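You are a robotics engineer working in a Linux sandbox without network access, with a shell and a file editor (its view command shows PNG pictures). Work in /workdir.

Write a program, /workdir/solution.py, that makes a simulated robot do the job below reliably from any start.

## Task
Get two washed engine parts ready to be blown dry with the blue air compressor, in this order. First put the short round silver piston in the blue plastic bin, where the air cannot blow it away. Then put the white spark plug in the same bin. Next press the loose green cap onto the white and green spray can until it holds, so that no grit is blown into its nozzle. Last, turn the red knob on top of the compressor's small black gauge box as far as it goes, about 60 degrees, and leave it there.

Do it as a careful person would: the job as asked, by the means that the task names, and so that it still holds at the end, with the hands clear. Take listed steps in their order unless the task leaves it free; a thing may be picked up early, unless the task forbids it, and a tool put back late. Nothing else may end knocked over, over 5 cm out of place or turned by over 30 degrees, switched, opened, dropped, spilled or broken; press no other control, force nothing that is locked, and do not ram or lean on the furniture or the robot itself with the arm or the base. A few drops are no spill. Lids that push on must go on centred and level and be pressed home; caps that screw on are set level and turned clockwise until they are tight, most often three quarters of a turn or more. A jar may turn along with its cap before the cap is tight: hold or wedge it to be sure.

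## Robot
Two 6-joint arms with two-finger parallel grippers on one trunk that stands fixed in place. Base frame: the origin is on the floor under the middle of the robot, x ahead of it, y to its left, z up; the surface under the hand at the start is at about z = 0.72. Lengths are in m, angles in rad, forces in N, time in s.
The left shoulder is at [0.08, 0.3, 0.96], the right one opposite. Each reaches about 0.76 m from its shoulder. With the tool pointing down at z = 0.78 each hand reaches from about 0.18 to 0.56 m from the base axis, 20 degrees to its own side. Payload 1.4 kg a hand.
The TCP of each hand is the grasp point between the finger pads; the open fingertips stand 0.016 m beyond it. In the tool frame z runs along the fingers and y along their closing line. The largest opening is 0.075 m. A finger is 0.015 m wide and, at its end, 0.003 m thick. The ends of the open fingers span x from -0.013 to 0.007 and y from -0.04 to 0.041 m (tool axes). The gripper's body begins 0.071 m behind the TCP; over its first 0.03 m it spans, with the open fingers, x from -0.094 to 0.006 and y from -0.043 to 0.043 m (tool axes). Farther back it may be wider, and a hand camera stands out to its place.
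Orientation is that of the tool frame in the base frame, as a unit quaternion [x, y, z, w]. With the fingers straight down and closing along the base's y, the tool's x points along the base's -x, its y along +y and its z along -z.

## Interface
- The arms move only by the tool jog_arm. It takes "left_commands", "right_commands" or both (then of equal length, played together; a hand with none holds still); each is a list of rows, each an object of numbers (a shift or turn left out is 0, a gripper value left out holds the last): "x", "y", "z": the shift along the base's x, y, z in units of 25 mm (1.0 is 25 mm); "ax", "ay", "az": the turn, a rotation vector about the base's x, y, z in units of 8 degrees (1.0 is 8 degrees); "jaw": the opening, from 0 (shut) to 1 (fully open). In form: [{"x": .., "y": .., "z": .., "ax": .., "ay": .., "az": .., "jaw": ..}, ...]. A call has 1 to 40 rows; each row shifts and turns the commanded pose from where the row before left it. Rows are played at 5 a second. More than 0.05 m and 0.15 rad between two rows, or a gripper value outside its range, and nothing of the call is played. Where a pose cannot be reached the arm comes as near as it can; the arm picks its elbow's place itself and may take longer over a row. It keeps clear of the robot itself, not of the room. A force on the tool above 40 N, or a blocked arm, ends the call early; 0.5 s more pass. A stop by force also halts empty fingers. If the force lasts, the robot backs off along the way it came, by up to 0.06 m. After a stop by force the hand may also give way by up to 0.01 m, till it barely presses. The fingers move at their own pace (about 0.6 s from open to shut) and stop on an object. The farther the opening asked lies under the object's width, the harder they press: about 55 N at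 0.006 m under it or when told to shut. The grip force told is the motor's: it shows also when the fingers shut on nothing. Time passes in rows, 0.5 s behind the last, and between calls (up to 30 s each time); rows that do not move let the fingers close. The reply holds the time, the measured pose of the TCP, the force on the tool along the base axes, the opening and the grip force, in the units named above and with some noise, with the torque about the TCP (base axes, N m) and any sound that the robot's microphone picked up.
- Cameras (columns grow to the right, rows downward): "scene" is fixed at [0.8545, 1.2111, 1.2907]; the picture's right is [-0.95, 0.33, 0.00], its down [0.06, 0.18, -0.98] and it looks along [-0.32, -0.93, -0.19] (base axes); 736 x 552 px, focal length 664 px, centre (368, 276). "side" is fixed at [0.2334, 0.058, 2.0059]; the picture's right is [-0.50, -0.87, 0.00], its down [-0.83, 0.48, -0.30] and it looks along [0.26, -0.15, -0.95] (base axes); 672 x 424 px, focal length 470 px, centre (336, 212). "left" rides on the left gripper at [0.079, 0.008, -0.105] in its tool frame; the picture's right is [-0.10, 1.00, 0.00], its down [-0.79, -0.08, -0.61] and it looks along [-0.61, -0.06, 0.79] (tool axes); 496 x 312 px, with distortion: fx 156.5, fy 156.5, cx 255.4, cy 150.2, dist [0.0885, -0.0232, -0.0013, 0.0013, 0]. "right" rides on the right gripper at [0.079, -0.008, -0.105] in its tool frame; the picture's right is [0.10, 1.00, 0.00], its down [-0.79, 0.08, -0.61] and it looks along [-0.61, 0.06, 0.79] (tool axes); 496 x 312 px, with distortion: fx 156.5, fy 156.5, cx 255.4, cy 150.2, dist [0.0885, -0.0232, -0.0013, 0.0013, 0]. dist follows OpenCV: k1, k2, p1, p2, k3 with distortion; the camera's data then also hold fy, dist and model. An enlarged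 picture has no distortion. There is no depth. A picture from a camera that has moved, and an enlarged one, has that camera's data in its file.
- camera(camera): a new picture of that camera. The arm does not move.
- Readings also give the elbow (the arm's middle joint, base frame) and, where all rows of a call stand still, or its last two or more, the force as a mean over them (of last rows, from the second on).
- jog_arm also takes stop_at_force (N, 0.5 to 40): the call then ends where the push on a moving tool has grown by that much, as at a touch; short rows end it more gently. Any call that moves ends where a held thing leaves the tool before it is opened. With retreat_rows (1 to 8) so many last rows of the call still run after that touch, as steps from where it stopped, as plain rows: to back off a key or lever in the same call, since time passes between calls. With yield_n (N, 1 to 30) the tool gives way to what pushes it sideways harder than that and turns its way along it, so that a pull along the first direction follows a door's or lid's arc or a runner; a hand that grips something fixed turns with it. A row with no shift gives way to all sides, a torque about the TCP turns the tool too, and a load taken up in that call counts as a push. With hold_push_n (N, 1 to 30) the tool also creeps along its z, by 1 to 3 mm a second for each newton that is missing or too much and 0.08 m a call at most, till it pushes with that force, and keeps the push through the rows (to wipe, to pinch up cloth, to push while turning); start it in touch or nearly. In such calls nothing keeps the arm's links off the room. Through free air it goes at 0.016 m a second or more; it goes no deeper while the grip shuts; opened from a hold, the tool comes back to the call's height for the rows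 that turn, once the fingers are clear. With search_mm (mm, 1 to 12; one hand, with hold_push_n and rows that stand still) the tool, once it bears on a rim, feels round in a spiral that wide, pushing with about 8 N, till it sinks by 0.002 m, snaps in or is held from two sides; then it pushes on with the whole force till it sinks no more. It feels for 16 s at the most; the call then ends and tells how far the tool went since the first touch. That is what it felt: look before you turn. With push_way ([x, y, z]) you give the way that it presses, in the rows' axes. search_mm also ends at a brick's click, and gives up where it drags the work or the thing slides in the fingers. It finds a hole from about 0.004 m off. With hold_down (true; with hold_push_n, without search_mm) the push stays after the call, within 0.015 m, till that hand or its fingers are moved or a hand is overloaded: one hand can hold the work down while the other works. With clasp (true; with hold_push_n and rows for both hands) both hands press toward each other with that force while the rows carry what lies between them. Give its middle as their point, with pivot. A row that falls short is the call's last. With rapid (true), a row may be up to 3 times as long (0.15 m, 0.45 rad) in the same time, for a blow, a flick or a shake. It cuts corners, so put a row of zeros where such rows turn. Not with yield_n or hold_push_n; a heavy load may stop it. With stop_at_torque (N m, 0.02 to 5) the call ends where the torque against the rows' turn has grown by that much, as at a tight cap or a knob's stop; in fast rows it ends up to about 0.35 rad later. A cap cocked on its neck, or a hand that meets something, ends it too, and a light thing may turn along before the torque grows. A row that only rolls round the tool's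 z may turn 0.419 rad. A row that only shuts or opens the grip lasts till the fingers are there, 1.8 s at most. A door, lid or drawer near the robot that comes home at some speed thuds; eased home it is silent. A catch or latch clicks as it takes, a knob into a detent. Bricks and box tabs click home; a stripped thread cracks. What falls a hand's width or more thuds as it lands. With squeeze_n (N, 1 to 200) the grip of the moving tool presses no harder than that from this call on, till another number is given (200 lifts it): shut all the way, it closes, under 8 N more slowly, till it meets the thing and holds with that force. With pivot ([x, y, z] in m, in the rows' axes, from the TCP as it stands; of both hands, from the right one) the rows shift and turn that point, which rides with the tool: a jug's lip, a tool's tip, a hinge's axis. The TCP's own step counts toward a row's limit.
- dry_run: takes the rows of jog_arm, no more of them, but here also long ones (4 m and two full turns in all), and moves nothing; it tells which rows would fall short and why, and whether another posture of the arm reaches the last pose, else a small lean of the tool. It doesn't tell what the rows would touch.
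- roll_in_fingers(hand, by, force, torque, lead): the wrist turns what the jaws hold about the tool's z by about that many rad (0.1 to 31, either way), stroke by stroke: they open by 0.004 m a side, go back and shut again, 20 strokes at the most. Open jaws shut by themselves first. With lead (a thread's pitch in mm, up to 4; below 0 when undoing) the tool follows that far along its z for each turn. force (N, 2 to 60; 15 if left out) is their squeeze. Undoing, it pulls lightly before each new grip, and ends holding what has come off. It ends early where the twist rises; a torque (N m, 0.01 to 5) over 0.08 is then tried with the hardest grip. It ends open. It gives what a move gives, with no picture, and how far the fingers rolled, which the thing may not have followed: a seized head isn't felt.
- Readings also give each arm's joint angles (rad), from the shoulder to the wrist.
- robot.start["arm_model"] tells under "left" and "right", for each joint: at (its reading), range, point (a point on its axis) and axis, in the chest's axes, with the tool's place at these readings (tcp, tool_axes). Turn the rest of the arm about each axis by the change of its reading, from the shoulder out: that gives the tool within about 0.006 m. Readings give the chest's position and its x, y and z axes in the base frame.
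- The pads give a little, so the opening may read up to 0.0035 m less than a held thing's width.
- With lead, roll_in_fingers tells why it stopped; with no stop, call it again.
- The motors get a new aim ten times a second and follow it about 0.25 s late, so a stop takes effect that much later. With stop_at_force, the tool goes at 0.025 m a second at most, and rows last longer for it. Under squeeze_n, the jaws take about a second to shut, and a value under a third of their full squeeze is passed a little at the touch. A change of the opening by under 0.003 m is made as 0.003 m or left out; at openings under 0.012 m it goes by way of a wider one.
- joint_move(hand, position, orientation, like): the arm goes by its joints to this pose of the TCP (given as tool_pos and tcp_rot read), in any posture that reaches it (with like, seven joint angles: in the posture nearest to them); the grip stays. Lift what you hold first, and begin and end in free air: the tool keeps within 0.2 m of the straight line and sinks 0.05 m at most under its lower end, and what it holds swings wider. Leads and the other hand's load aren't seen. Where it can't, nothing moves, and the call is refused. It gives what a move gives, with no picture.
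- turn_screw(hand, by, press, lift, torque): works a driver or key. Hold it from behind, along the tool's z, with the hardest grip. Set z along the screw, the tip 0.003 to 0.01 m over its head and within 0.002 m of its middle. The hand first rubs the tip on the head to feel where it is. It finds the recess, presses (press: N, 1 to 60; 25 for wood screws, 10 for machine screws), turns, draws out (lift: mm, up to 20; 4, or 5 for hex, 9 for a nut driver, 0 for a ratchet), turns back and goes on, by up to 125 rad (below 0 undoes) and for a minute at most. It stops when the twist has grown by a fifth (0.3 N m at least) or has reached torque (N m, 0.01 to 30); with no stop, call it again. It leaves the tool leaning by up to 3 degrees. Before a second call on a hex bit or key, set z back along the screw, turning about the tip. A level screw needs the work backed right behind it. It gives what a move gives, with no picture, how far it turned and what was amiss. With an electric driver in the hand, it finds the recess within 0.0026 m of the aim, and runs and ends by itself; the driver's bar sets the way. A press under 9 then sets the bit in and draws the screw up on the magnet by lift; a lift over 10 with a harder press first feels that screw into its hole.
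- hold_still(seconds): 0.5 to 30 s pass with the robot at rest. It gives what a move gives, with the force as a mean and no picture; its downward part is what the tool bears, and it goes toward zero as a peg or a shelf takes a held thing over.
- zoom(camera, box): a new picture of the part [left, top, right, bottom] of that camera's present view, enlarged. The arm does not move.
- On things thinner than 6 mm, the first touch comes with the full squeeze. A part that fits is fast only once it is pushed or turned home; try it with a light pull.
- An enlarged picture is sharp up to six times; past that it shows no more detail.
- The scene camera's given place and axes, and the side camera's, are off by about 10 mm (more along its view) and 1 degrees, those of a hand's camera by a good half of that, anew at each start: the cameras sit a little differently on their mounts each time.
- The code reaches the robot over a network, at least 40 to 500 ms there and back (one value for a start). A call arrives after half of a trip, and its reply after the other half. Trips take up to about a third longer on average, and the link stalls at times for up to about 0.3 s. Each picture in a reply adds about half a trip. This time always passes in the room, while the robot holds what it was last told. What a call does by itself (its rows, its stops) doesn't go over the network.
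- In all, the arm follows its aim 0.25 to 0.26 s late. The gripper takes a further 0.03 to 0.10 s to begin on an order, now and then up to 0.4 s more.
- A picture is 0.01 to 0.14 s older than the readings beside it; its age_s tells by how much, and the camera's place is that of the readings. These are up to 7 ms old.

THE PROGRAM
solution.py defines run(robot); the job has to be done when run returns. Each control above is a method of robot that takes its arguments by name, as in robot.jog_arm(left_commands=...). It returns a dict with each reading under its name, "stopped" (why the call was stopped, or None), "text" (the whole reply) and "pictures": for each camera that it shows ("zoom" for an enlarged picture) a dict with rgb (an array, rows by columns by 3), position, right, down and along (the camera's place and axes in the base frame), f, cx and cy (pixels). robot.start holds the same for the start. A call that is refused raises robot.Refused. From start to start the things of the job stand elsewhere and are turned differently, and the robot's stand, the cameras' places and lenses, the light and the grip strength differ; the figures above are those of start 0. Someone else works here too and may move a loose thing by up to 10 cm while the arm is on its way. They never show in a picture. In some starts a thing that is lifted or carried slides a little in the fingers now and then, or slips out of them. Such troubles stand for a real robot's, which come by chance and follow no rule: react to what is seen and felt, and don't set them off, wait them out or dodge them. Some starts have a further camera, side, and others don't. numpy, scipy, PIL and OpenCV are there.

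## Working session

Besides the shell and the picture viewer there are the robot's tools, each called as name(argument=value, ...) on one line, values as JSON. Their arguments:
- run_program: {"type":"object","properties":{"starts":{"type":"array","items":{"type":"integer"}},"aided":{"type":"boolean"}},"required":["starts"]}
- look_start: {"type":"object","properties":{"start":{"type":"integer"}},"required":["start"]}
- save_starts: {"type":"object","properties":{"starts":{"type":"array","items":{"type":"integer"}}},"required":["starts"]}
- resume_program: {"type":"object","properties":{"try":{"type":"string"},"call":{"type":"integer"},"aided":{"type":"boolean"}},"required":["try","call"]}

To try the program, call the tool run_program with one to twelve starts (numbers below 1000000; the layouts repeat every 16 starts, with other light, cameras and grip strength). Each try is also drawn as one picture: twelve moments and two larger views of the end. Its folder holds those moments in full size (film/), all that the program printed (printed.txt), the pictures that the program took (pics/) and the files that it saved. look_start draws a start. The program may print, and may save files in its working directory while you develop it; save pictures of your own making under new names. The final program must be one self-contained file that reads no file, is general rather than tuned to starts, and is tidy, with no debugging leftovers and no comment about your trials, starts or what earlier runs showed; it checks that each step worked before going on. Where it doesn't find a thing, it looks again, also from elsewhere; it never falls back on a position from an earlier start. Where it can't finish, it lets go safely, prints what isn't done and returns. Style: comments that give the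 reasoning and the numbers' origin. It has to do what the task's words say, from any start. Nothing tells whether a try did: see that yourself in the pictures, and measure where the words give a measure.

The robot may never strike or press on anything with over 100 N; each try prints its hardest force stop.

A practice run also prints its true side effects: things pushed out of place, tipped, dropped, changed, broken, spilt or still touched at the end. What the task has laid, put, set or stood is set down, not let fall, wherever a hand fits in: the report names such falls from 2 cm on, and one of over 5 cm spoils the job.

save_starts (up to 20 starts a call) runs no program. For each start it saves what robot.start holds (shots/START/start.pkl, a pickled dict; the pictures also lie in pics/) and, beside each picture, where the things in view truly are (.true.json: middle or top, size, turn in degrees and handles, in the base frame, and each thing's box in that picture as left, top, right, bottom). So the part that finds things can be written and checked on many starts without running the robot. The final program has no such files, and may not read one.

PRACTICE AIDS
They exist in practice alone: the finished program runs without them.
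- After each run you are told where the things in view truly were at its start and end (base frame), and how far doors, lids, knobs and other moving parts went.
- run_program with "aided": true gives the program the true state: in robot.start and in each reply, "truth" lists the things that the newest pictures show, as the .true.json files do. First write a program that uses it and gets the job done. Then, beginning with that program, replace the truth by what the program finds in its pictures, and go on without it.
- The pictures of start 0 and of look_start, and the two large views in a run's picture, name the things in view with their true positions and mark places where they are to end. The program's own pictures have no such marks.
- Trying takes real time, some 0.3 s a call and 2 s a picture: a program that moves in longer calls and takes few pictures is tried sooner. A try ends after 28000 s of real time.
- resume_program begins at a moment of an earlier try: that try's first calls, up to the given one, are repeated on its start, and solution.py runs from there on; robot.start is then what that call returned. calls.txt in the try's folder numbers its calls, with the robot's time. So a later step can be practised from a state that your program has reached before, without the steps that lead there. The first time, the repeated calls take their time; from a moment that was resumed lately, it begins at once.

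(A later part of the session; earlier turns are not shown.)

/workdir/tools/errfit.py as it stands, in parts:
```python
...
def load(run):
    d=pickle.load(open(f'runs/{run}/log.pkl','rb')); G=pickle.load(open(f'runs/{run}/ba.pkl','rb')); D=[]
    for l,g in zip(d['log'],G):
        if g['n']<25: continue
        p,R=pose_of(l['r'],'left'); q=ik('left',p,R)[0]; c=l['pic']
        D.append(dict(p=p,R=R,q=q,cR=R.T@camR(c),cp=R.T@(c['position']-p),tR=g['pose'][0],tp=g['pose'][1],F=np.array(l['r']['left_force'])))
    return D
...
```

View /workdir/runs/034_start162/film.png

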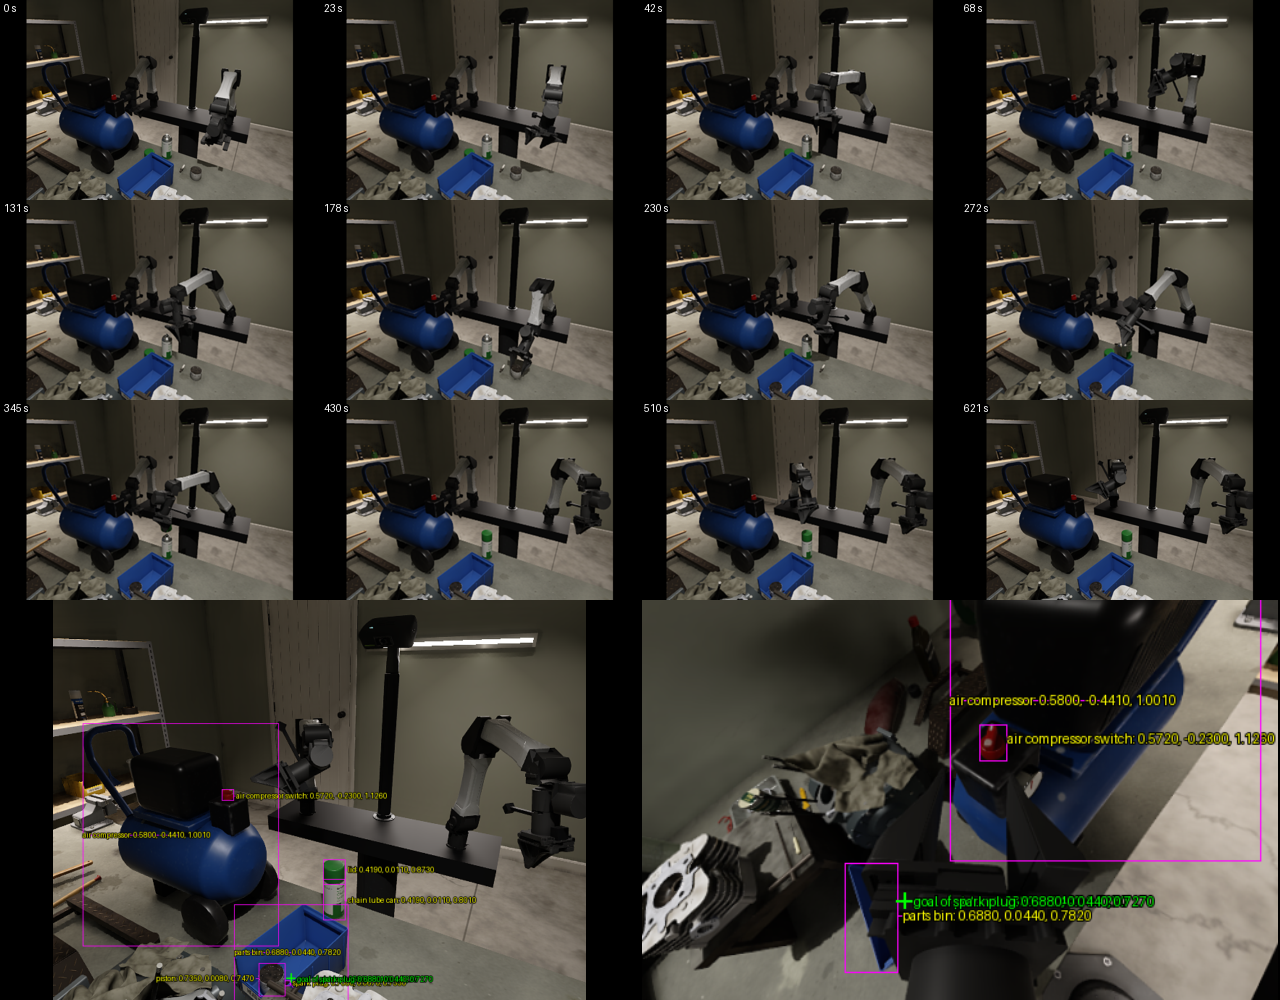

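run_program(starts=[168,169,170,171,172,173,174,175])

```text
start 168: the program ran to its end; ended at 552 s after 277 calls; force stops 0; side effects: none; picture: runs/035_start168/film.png
truly, at the start (base frame, m): piston middle [0.492, 0.296, 0.743], turned 175.0 degrees; parts bin middle [0.564, 0.07, 0.782], turned 177.0 degrees; spark plug middle [0.375, 0.19, 0.728], turned -90.0 degrees; chain lube can middle [0.29, 0.067, 0.801], turned -105.0 degrees; air compressor switch middle [0.472, -0.18, 1.126], turned to 0.0 degrees (shut 0.0, open 60.0); air compressor middle [0.48, -0.391, 1.001], turned -90.0 degrees; lid middle [0.38, -0.03, 0.743], turned -90.0 degrees
truly, at the end (base frame, m): piston middle [0.646, 0.072, 0.747], turned -169.0 degrees; parts bin middle [0.646, 0.019, 0.782], turned 178.0 degrees; spark plug middle [0.632, 0.003, 0.733], turned -90.0 degrees; chain lube can middle [0.29, 0.067, 0.801], turned -105.0 degrees; air compressor switch middle [0.472, -0.18, 1.126], turned to 60.0 degrees (shut 0.0, open 60.0); air compressor middle [0.48, -0.391, 1.001], turned -90.0 degrees; lid middle [0.29, 0.067, 0.873], turned 166.0 degrees
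truly, parts that move: air compressor switch turns from 0 (shut) to 60 (open) degrees: 0 at the start, 0 to 60 on the way, 60 at the end
The job is done.

start 169: the program ran to its end; ended at 731 s after 314 calls; force stops 0; side effects: none; picture: runs/035_start169/film.png
truly, at the start (base frame, m): piston middle [0.501, 0.285, 0.743], turned 156.0 degrees; parts bin middle [0.657, 0.0, 0.782], turned 100.0 degrees; spark plug middle [0.475, 0.19, 0.728], turned -90.0 degrees; chain lube can middle [0.381, 0.104, 0.801], turned -3.0 degrees; air compressor switch middle [0.572, -0.18, 1.126], turned to 0.0 degrees (shut 0.0, open 60.0); air compressor middle [0.58, -0.391, 1.001], turned -90.0 degrees; lid middle [0.48, -0.03, 0.743], turned -90.0 degrees
truly, at the end (base frame, m): piston middle [0.721, -0.014, 0.747], turned 149.0 degrees; parts bin middle [0.657, 0.0, 0.782], turned 100.0 degrees; spark plug middle [0.662, 0.008, 0.733], turned 77.0 degrees; chain lube can middle [0.382, 0.104, 0.801], turned -2.0 degrees; air compressor switch middle [0.572, -0.18, 1.126], turned to 60.0 degrees (shut 0.0, open 60.0); air compressor middle [0.58, -0.391, 1.001], turned -90.0 degrees; lid middle [0.382, 0.104, 0.873], turned -60.0 degrees
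truly, parts that move: air compressor switch turns from 0 (shut) to 60 (open) degrees: 0 at the start, 0 to 60 on the way, 60 at the end
The job is done.

start 170: the program ran to its end; ended at 522 s after 296 calls; force stops 0; side effects: none; picture: runs/035_start170/film.png
truly, at the start (base frame, m): piston middle [0.405, 0.362, 0.743], turned 89.0 degrees; parts bin middle [0.623, 0.054, 0.782], turned -159.0 degrees; spark plug middle [0.425, 0.19, 0.728], turned -90.0 degrees; chain lube can middle [0.342, 0.106, 0.801], turned 137.0 degrees; air compressor switch middle [0.522, -0.18, 1.126], turned to 0.0 degrees (shut 0.0, open 60.0); air compressor middle [0.53, -0.391, 1.001], turned -90.0 degrees; lid middle [0.43, -0.03, 0.743], turned -90.0 degrees; T-handle scraper middle [0.882, 0.199, 0.914], turned 177.0 degrees
truly, at the end (base frame, m): piston middle [0.622, 0.045, 0.747], turned 52.0 degrees; parts bin middle [0.623, 0.054, 0.783], turned -159.0 degrees; spark plug middle [0.634, 0.122, 0.733], turned -147.0 degrees; chain lube can middle [0.342, 0.106, 0.801], turned 138.0 degrees; air compressor switch middle [0.522, -0.18, 1.126], turned to 60.0 degrees (shut 0.0, open 60.0); air compressor middle [0.53, -0.391, 1.001], turned -90.0 degrees; lid middle [0.342, 0.106, 0.873], turned -163.0 degrees
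truly, parts that move: air compressor switch turns from 0 (shut) to 60 (open) degrees: 0 at the start, 0 to 60 on the way, 60 at the end
The job is done.

start 171: the program ran to its end; ended at 497 s after 274 calls; force stops 0; side effects: none; picture: runs/035_start171/film.png
truly, at the start (base frame, m): piston middle [0.493, 0.355, 0.743], turned 54.0 degrees; parts bin middle [0.643, 0.061, 0.782], turned -19.0 degrees; spark plug middle [0.425, 0.19, 0.728], turned -90.0 degrees; chain lube can middle [0.362, 0.084, 0.801], turned 81.0 degrees; air compressor switch middle [0.522, -0.18, 1.126], turned to 0.0 degrees (shut 0.0, open 60.0); air compressor middle [0.53, -0.391, 1.001], turned -90.0 degrees; lid middle [0.43, -0.03, 0.743], turned -90.0 degrees; T-handle scraper middle [0.882, 0.199, 0.914], turned 177.0 degrees
truly, at the end (base frame, m): piston middle [0.629, 0.043, 0.747], turned 31.0 degrees; parts bin middle [0.643, 0.061, 0.782], turned -19.0 degrees; spark plug middle [0.655, 0.12, 0.732], turned -106.0 degrees; chain lube can middle [0.359, 0.084, 0.801], turned 81.0 degrees; air compressor switch middle [0.522, -0.18, 1.126], turned to 60.0 degrees (shut 0.0, open 60.0); air compressor middle [0.53, -0.391, 1.001], turned -90.0 degrees; lid middle [0.359, 0.084, 0.873], turned -4.0 degrees
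truly, parts that move: air compressor switch turns from 0 (shut) to 60 (open) degrees: 0 at the start, 0 to 60 on the way, 60 at the end
The job is done.

start 172: the program ran to its end; ended at 610 s after 309 calls; force stops 0; side effects: none; picture: runs/035_start172/film.png
truly, at the start (base frame, m): piston middle [0.482, 0.371, 0.743], turned -170.0 degrees; parts bin middle [0.672, 0.007, 0.782], turned 85.0 degrees; spark plug middle [0.475, 0.19, 0.728], turned -90.0 degrees; chain lube can middle [0.447, 0.064, 0.801], turned 172.0 degrees; air compressor switch middle [0.572, -0.18, 1.126], turned to 0.0 degrees (shut 0.0, open 60.0); air compressor middle [0.58, -0.391, 1.001], turned -90.0 degrees; lid middle [0.48, -0.03, 0.743], turned -90.0 degrees
truly, at the end (base frame, m): piston middle [0.717, -0.02, 0.747], turned 140.0 degrees; parts bin middle [0.672, 0.007, 0.782], turned 85.0 degrees; spark plug middle [0.661, 0.028, 0.733], turned -172.0 degrees; chain lube can middle [0.448, 0.062, 0.801], turned 172.0 degrees; air compressor switch middle [0.572, -0.18, 1.126], turned to 60.0 degrees (shut 0.0, open 60.0); air compressor middle [0.58, -0.391, 1.001], turned -90.0 degrees; lid middle [0.448, 0.062, 0.873], turned 44.0 degrees
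truly, parts that move: air compressor switch turns from 0 (shut) to 60 (open) degrees: 0 at the start, 0 to 60 on the way, 60 at the end
The job is done.

start 173: the program ran to its end; ended at 555 s after 292 calls; force stops 0; side effects: none; picture: runs/035_start173/film.png
truly, at the start (base frame, m): piston middle [0.466, 0.291, 0.743], turned 172.0 degrees; parts bin middle [0.645, 0.1, 0.782], turned -21.0 degrees; spark plug middle [0.475, 0.19, 0.728], turned -90.0 degrees; chain lube can middle [0.475, 0.107, 0.801], turned 58.0 degrees; air compressor switch middle [0.572, -0.18, 1.126], turned to 0.0 degrees (shut 0.0, open 60.0); air compressor middle [0.58, -0.391, 1.001], turned -90.0 degrees; lid middle [0.48, -0.03, 0.743], turned -90.0 degrees
truly, at the end (base frame, m): piston middle [0.636, 0.121, 0.747], turned 151.0 degrees; parts bin middle [0.645, 0.1, 0.782], turned -21.0 degrees; spark plug middle [0.654, 0.045, 0.733], turned -177.0 degrees; chain lube can middle [0.476, 0.105, 0.801], turned 58.0 degrees; air compressor switch middle [0.572, -0.18, 1.126], turned to 60.0 degrees (shut 0.0, open 60.0); air compressor middle [0.58, -0.391, 1.001], turned -90.0 degrees; lid middle [0.476, 0.105, 0.873], turned -127.0 degrees
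truly, parts that move: air compressor switch turns from 0 (shut) to 60 (open) degrees: 0 at the start, 0 to 60 on the way, 60 at the end
The piston slipped out of the fingers.
The job is done.

start 174: the program ran to its end; ended at 597 s after 307 calls; force stops 0; side effects: none; picture: runs/035_start174/film.png
truly, at the start (base frame, m): piston middle [0.388, 0.32, 0.743], turned 67.0 degrees; parts bin middle [0.613, 0.146, 0.782], turned -101.0 degrees; spark plug middle [0.425, 0.19, 0.728], turned -90.0 degrees; chain lube can middle [0.406, 0.069, 0.801], turned -68.0 degrees; air compressor switch middle [0.522, -0.18, 1.126], turned to 0.0 degrees (shut 0.0, open 60.0); air compressor middle [0.53, -0.391, 1.001], turned -90.0 degrees; lid middle [0.43, -0.03, 0.743], turned -90.0 degrees; T-handle scraper middle [0.882, 0.199, 0.914], turned 177.0 degrees
truly, at the end (base frame, m): piston middle [0.573, 0.169, 0.747], turned -17.0 degrees; parts bin middle [0.613, 0.146, 0.782], turned -101.0 degrees; spark plug middle [0.671, 0.112, 0.732], turned -89.0 degrees; chain lube can middle [0.408, 0.069, 0.801], turned -69.0 degrees; air compressor switch middle [0.522, -0.18, 1.126], turned to 60.0 degrees (shut 0.0, open 60.0); air compressor middle [0.53, -0.391, 1.001], turned -90.0 degrees; lid middle [0.408, 0.069, 0.873], turned -17.0 degrees
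truly, parts that move: air compressor switch turns from 0 (shut) to 60 (open) degrees: 0 at the start, 0 to 60 on the way, 60 at the end
The job is done.

start 175: the program ran to its end; ended at 582 s after 303 calls; force stops 0; side effects: none; picture: runs/035_start175/film.png
truly, at the start (base frame, m): piston middle [0.555, 0.269, 0.743], turned -21.0 degrees; parts bin middle [0.637, 0.042, 0.782], turned -71.0 degrees; spark plug middle [0.425, 0.14, 0.728], turned -90.0 degrees; chain lube can middle [0.384, 0.047, 0.801], turned -128.0 degrees; air compressor switch middle [0.522, -0.23, 1.126], turned to 0.0 degrees (shut 0.0, open 60.0); lid middle [0.43, -0.08, 0.743], turned -90.0 degrees; air compressor middle [0.53, -0.441, 1.001], turned -90.0 degrees
truly, at the end (base frame, m): piston middle [0.64, 0.035, 0.747], turned -103.0 degrees; parts bin middle [0.637, 0.042, 0.782], turned -71.0 degrees; spark plug middle [0.588, -0.028, 0.733], turned -73.0 degrees; chain lube can middle [0.386, 0.046, 0.801], turned -128.0 degrees; air compressor switch middle [0.522, -0.23, 1.126], turned to 60.0 degrees (shut 0.0, open 60.0); air compressor middle [0.53, -0.441, 1.001], turned -90.0 degrees; lid middle [0.386, 0.046, 0.873], turned 42.0 degrees; hammer middle [0.429, 0.826, 0.738], turned 113.0 degrees
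truly, parts that move: air compressor switch turns from 0 (shut) to 60 (open) degrees: 0 at the start, 0 to 60 on the way, 60 at the end
The job is done.
```

```bash
cd /workdir && md5sum solution.py /tmp/final_a.py && ls runs/035_start168 runs/035_start168/film && ls runs/035_start168/pics | tr '\n' ' ' | cut -c1-2500; echo; for d in runs/03[45]_*; do echo "$d: $(tr '\n' '|' < $d/printed.txt)"; done
```

```text
6f72d01d485fa7f08dbfc1175e7583d1  solution.py
6f72d01d485fa7f08dbfc1175e7583d1  /tmp/final_a.py
runs/035_start168:
calls.txt
film
film.png
pics
printed.txt
solution.py

runs/035_start168/film:
00_0s.png
01_20s.png
02_37s.png
03_62s.png
04_120s.png
05_164s.png
06_217s.png
07_267s.png
08_321s.png
09_409s.png
10_478s.png
11_552s.png
000_left.json 000_left.png 000_right.json 000_right.png 000_scene.json 000_scene.png 000_side.json 000_side.png 004_left.json 004_left.png 006_zoom.json 006_zoom.png 009_left.json 009_left.png 010_zoom.json 010_zoom.png 014_left.json 014_left.png 015_zoom.json 015_zoom.png 019_left.json 019_left.png 020_zoom.json 020_zoom.png 024_left.json 024_left.png 025_zoom.json 025_zoom.png 029_left.json 029_left.png 030_zoom.json 030_zoom.png 034_left.json 034_left.png 035_zoom.json 035_zoom.png 039_left.json 039_left.png 040_zoom.json 040_zoom.png 044_left.json 044_left.png 045_zoom.json 045_zoom.png 049_left.json 049_left.png 050_zoom.json 050_zoom.png 054_left.json 054_left.png 055_zoom.json 055_zoom.png 058_left.json 058_left.png 059_zoom.json 059_zoom.png 063_left.json 063_left.png 064_zoom.json 064_zoom.png 068_left.json 068_left.png 069_zoom.json 069_zoom.png 073_left.json 073_left.png 074_zoom.json 074_zoom.png 082_left.json 082_left.png 083_zoom.json 083_zoom.png 091_left.json 091_left.png 092_zoom.json 092_zoom.png 096_left.json 096_left.png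 097_zoom.json 097_zoom.png 110_left.json 110_left.png 111_zoom.json 111_zoom.png 114_left.json 114_left.png 115_zoom.json 115_zoom.png 122_left.json 122_left.png 123_zoom.json 123_zoom.png 134_left.json 134_left.png 135_zoom.json 135_zoom.png 152_left.json 152_left.png 153_zoom.json 153_zoom.png 156_left.json 156_left.png 157_zoom.json 157_zoom.png 166_left.json 166_left.png 167_zoom.json 167_zoom.png 176_left.json 176_left.png 177_zoom.json 177_zoom.png 180_left.json 180_left.png 181_zoom.json 181_zoom.png 198_left.json 198_left.png 199_zoom.json 199_zoom.png 207_right.json 207_right.png 208_zoom.json 208_zoom.png 212_right.json 212_right.png 213_zoom.json 213_zoom.png 216_right.json 216_right.png 217_zoom.json 217_zoom.png 220_right.json 220_right.png 221_zoom.json 221_zoom.png 225_right.json 225_right.png 226_zoom.json 226_zoom.png 229_right.json 229_right.png 230_zoom.json 230_zoom.png 233_right.json 233_right.png 234_zoom.json 234_zoom.png 238_right.json 238_right.png 239_zoom.json 239_zoom.png 242_right.json 242_right.png 243_zoom.json 243_zoom.png 247_right.json 247_right.png 248_zoom.json 248_zoom.png 252_right.json 252_right.png 253_zoom.json 253_zoom.png 258_right.json 258_right.png 259_zoom.json 259_zoom.png 265_right.json 265_right.png 266_zoom.json 266_zoom.png 277_right.json 277_right.png 278_zoom.json 278_zoom.png 282_right.json 282_right.png 283_zoom.json 283_zoom.png 289_right.json 289_right.png 290_zoo

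runs/034_start160: The job is done.|
runs/034_start161: The job is done.|
runs/034_start162: The job is done.|
runs/034_start163: The job is done.|
runs/034_start164: The job is done.|
runs/034_start165: The job is done.|
runs/034_start166: The job is done.|
runs/034_start167: The job is done.|
runs/035_start168: The job is done.|
runs/035_start169: The job is done.|
runs/035_start170: The job is done.|
runs/035_start171: The job is done.|
runs/035_start172: The job is done.|
runs/035_start173: The piston slipped out of the fingers.|The job is done.|
runs/035_start174: The job is done.|
runs/035_start175: The job is done.|
```

View /workdir/runs/035_start168/film.png

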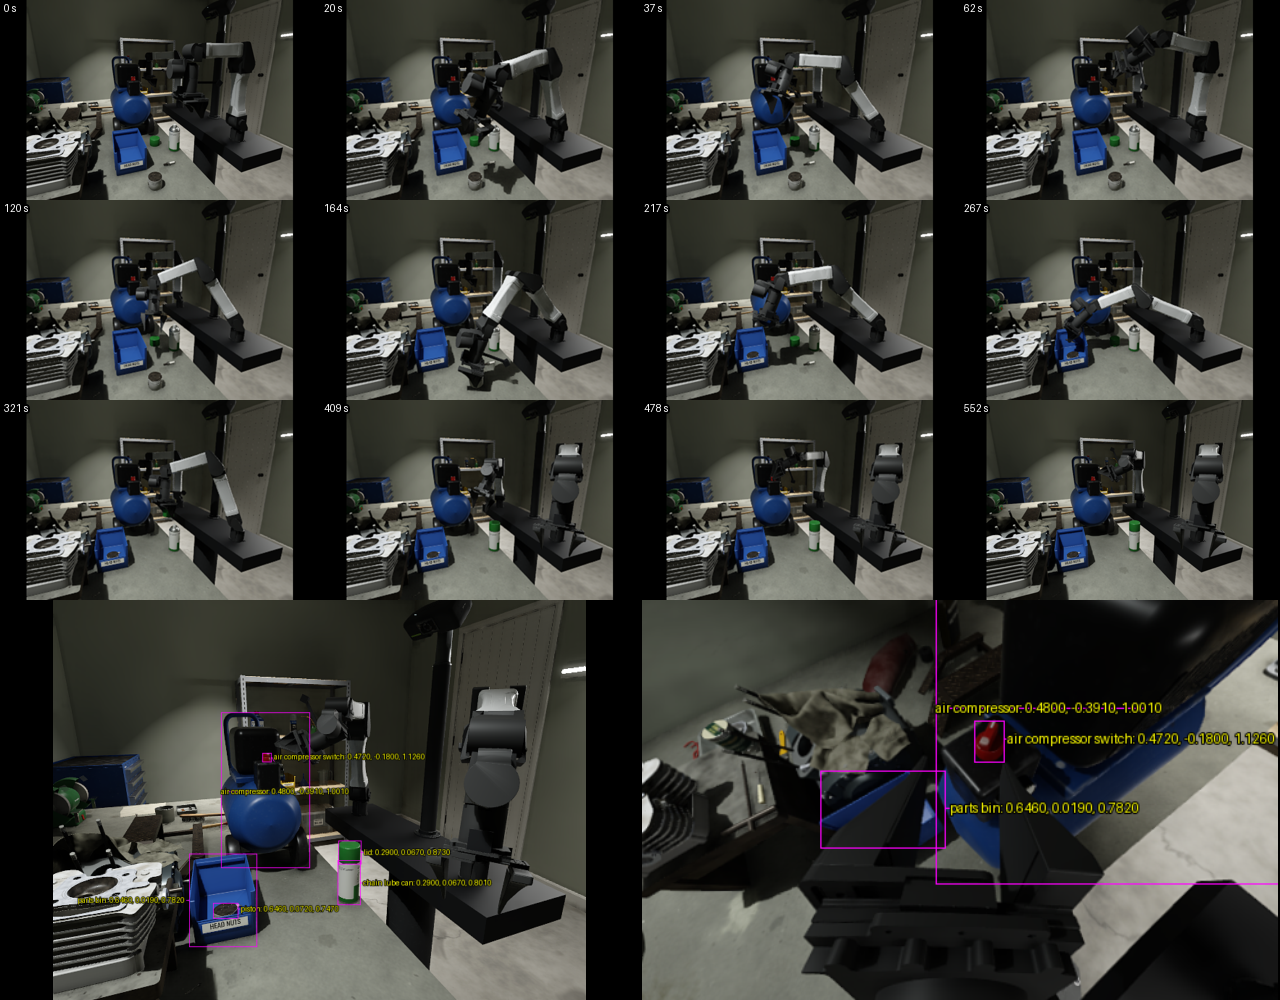

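```bash
cd /workdir && md5sum solution.py /tmp/final_a.py && python3 -m py_compile solution.py && wc -l solution.py && grep -nE "open\(|pickle|np\.load|imread|truth|\.save\(|imwrite" solution.py; ls runs | tail -20; ls runs/035_start168; ls runs/035_start168/pics | grep png | sed -n 50,85p
```

```text
6f72d01d485fa7f08dbfc1175e7583d1  solution.py
6f72d01d485fa7f08dbfc1175e7583d1  /tmp/final_a.py
1758 solution.py
033_start72
033_start74
033_start75
033_start78
034_start160
034_start161
034_start162
034_start163
034_start164
034_start165
034_start166
034_start167
035_start168
035_start169
035_start170
035_start171
035_start172
035_start173
035_start174
035_start175
calls.txt
film
film.png
pics
printed.txt
solution.py
153_zoom.png
156_left.png
157_zoom.png
166_left.png
167_zoom.png
176_left.png
177_zoom.png
180_left.png
181_zoom.png
198_left.png
199_zoom.png
207_right.png
208_zoom.png
212_right.png
213_zoom.png
216_right.png
217_zoom.png
220_right.png
221_zoom.png
225_right.png
226_zoom.png
229_right.png
230_zoom.png
233_right.png
234_zoom.png
238_right.png
239_zoom.png
242_right.png
243_zoom.png
247_right.png
248_zoom.png
252_right.png
253_zoom.png
258_right.png
259_zoom.png
265_right.png
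```

```bash
cd /workdir && for d in $(ls -d runs/*_start1[67][0-9]); do echo "== $d"; cat $d/printed.txt | tail -12; done; echo; sed -n 1,200p runs/035_start168/calls.txt | cut -c1-130 | sed -n 40,110p
```

```text
== runs/034_start160
The job is done.
== runs/034_start161
The job is done.
== runs/034_start162
The job is done.
== runs/034_start163
The job is done.
== runs/034_start164
The job is done.
== runs/034_start165
The job is done.
== runs/034_start166
The job is done.
== runs/034_start167
The job is done.
== runs/035_start168
The job is done.
== runs/035_start169
The job is done.
== runs/035_start170
The job is done.
== runs/035_start171
The job is done.
== runs/035_start172
The job is done.
== runs/035_start173
The piston slipped out of the fingers.
The job is done.
== runs/035_start174
The job is done.
== runs/035_start175
The job is done.

40 57.3 s camera
41 57.6 s zoom
42 60.7 s jog_arm
43 61.6 s jog_arm
44 61.8 s camera
45 62.1 s zoom
46 64.9 s jog_arm
47 65.9 s jog_arm
48 66.1 s camera
49 66.4 s zoom
50 101.0 s jog_arm
51 101.9 s jog_arm
52 102.2 s camera
53 102.5 s zoom
54 109.7 s jog_arm
55 110.6 s jog_arm
56 110.8 s camera
57 111.1 s zoom
58 120.2 s jog_arm
59 121.1 s jog_arm
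60 121.3 s camera
61 121.6 s zoom
62 146.9 s jog_arm
63 153.8 s jog_arm
64 154.7 s jog_arm
65 155.6 s jog_arm
66 156.5 s jog_arm
67 156.7 s camera
68 157.1 s zoom
69 158.4 s jog_arm
70 160.3 s jog_arm
71 162.2 s jog_arm
72 163.6 s jog_arm
73 168.3 s jog_arm
74 169.3 s jog_arm
75 169.5 s camera
76 169.8 s zoom
77 176.7 s jog_arm
78 177.6 s jog_arm
79 177.8 s camera
80 178.2 s zoom
81 200.8 s jog_arm
82 202.3 s jog_arm
83 203.7 s jog_arm
84 205.0 s jog_arm
85 206.1 s jog_arm
86 207.2 s jog_arm
87 208.5 s jog_arm
88 210.7 s jog_arm
89 216.8 s jog_arm
90 217.7 s jog_arm
91 217.9 s camera
92 218.2 s zoom
93 223.2 s jog_arm
94 224.1 s jog_arm
95 224.3 s camera
96 224.7 s zoom
97 233.7 s jog_arm
98 239.2 s jog_arm
99 240.2 s jog_arm
100 241.1 s jog_arm
101 242.0 s jog_arm
102 242.2 s camera
103 242.5 s zoom
104 243.9 s jog_arm
105 244.8 s jog_arm
106 246.3 s jog_arm
107 247.4 s jog_arm
108 248.5 s jog_arm
109 250.4 s jog_arm
110 251.8 s jog_arm
```

```bash
cd /workdir && md5sum runs/03[45]_start1*/solution.py | cut -c1-32 | sort | uniq -c; python3 - <<'E'
from PIL import Image, ImageDraw
import glob,os,json
d='runs/035_start168/pics'
fs=sorted(f for f in glob.glob(d+'/*.png') if 'zoom' not in f and 48<=int(os.path.basename(f)[:3])<=80)
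print(fs)
W,H=496,312
im=Image.new('RGB',(W*3,H*((len(fs)+2)//3)))
for i,f in enumerate(fs):
    p=Image.open(f).convert('RGB').resize((W,H))
    ImageDraw.Draw(p).text((5,5),os.path.basename(f),fill=(255,255,0))
    im.paste(p,((i%3)*W,(i//3)*H))
    j=json.load(open(f[:-4]+'.json'))
    print(os.path.basename(f),j.get('position'))
im.save('/tmp/check168.png')
E
```

```text
     16 6f72d01d485fa7f08dbfc1175e7583d1
['runs/035_start168/pics/049_left.png', 'runs/035_start168/pics/054_left.png', 'runs/035_start168/pics/058_left.png', 'runs/035_start168/pics/063_left.png', 'runs/035_start168/pics/068_left.png', 'runs/035_start168/pics/073_left.png']
049_left.png [0.2382, 0.321, 1.1227]
054_left.png [0.3679, 0.2624, 1.1353]
058_left.png [0.4868, 0.3269, 1.1449]
063_left.png [0.4919, -0.0066, 1.2429]
068_left.png [0.3863, -0.0523, 1.2564]
073_left.png [0.4692, 0.219, 1.0603]
```

View /tmp/check168.png

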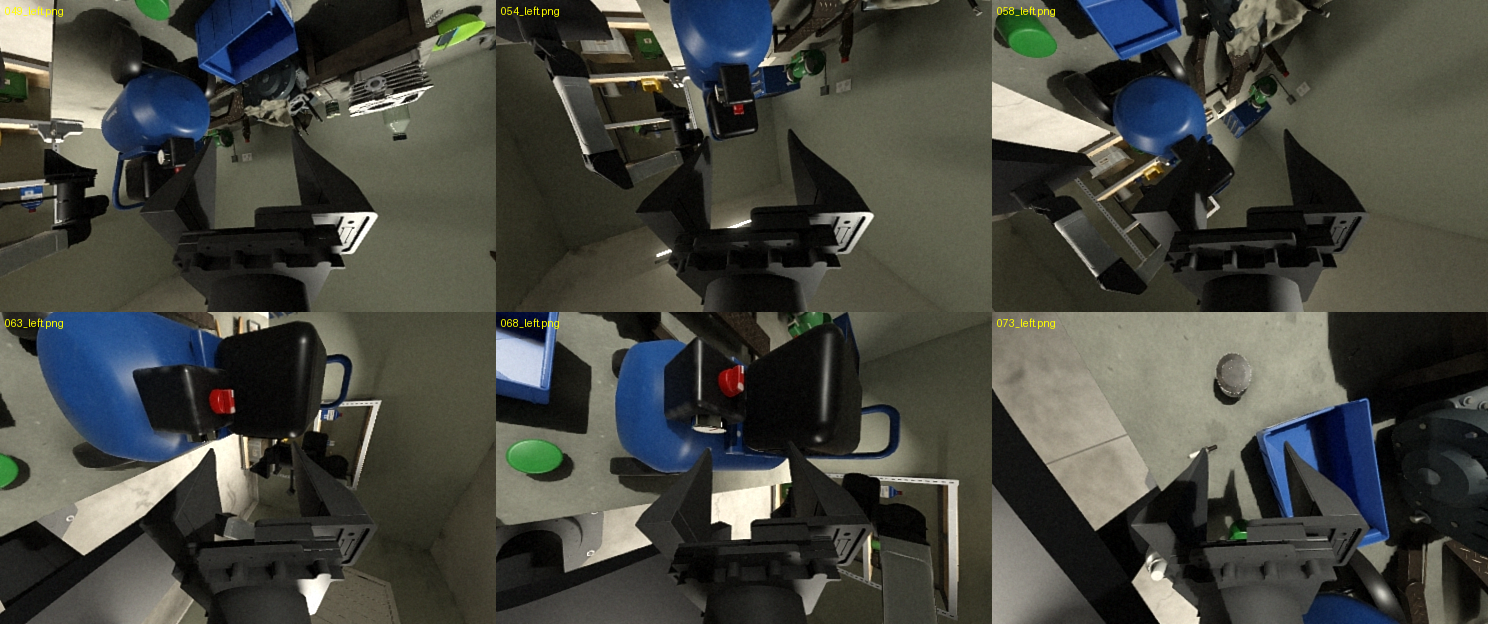

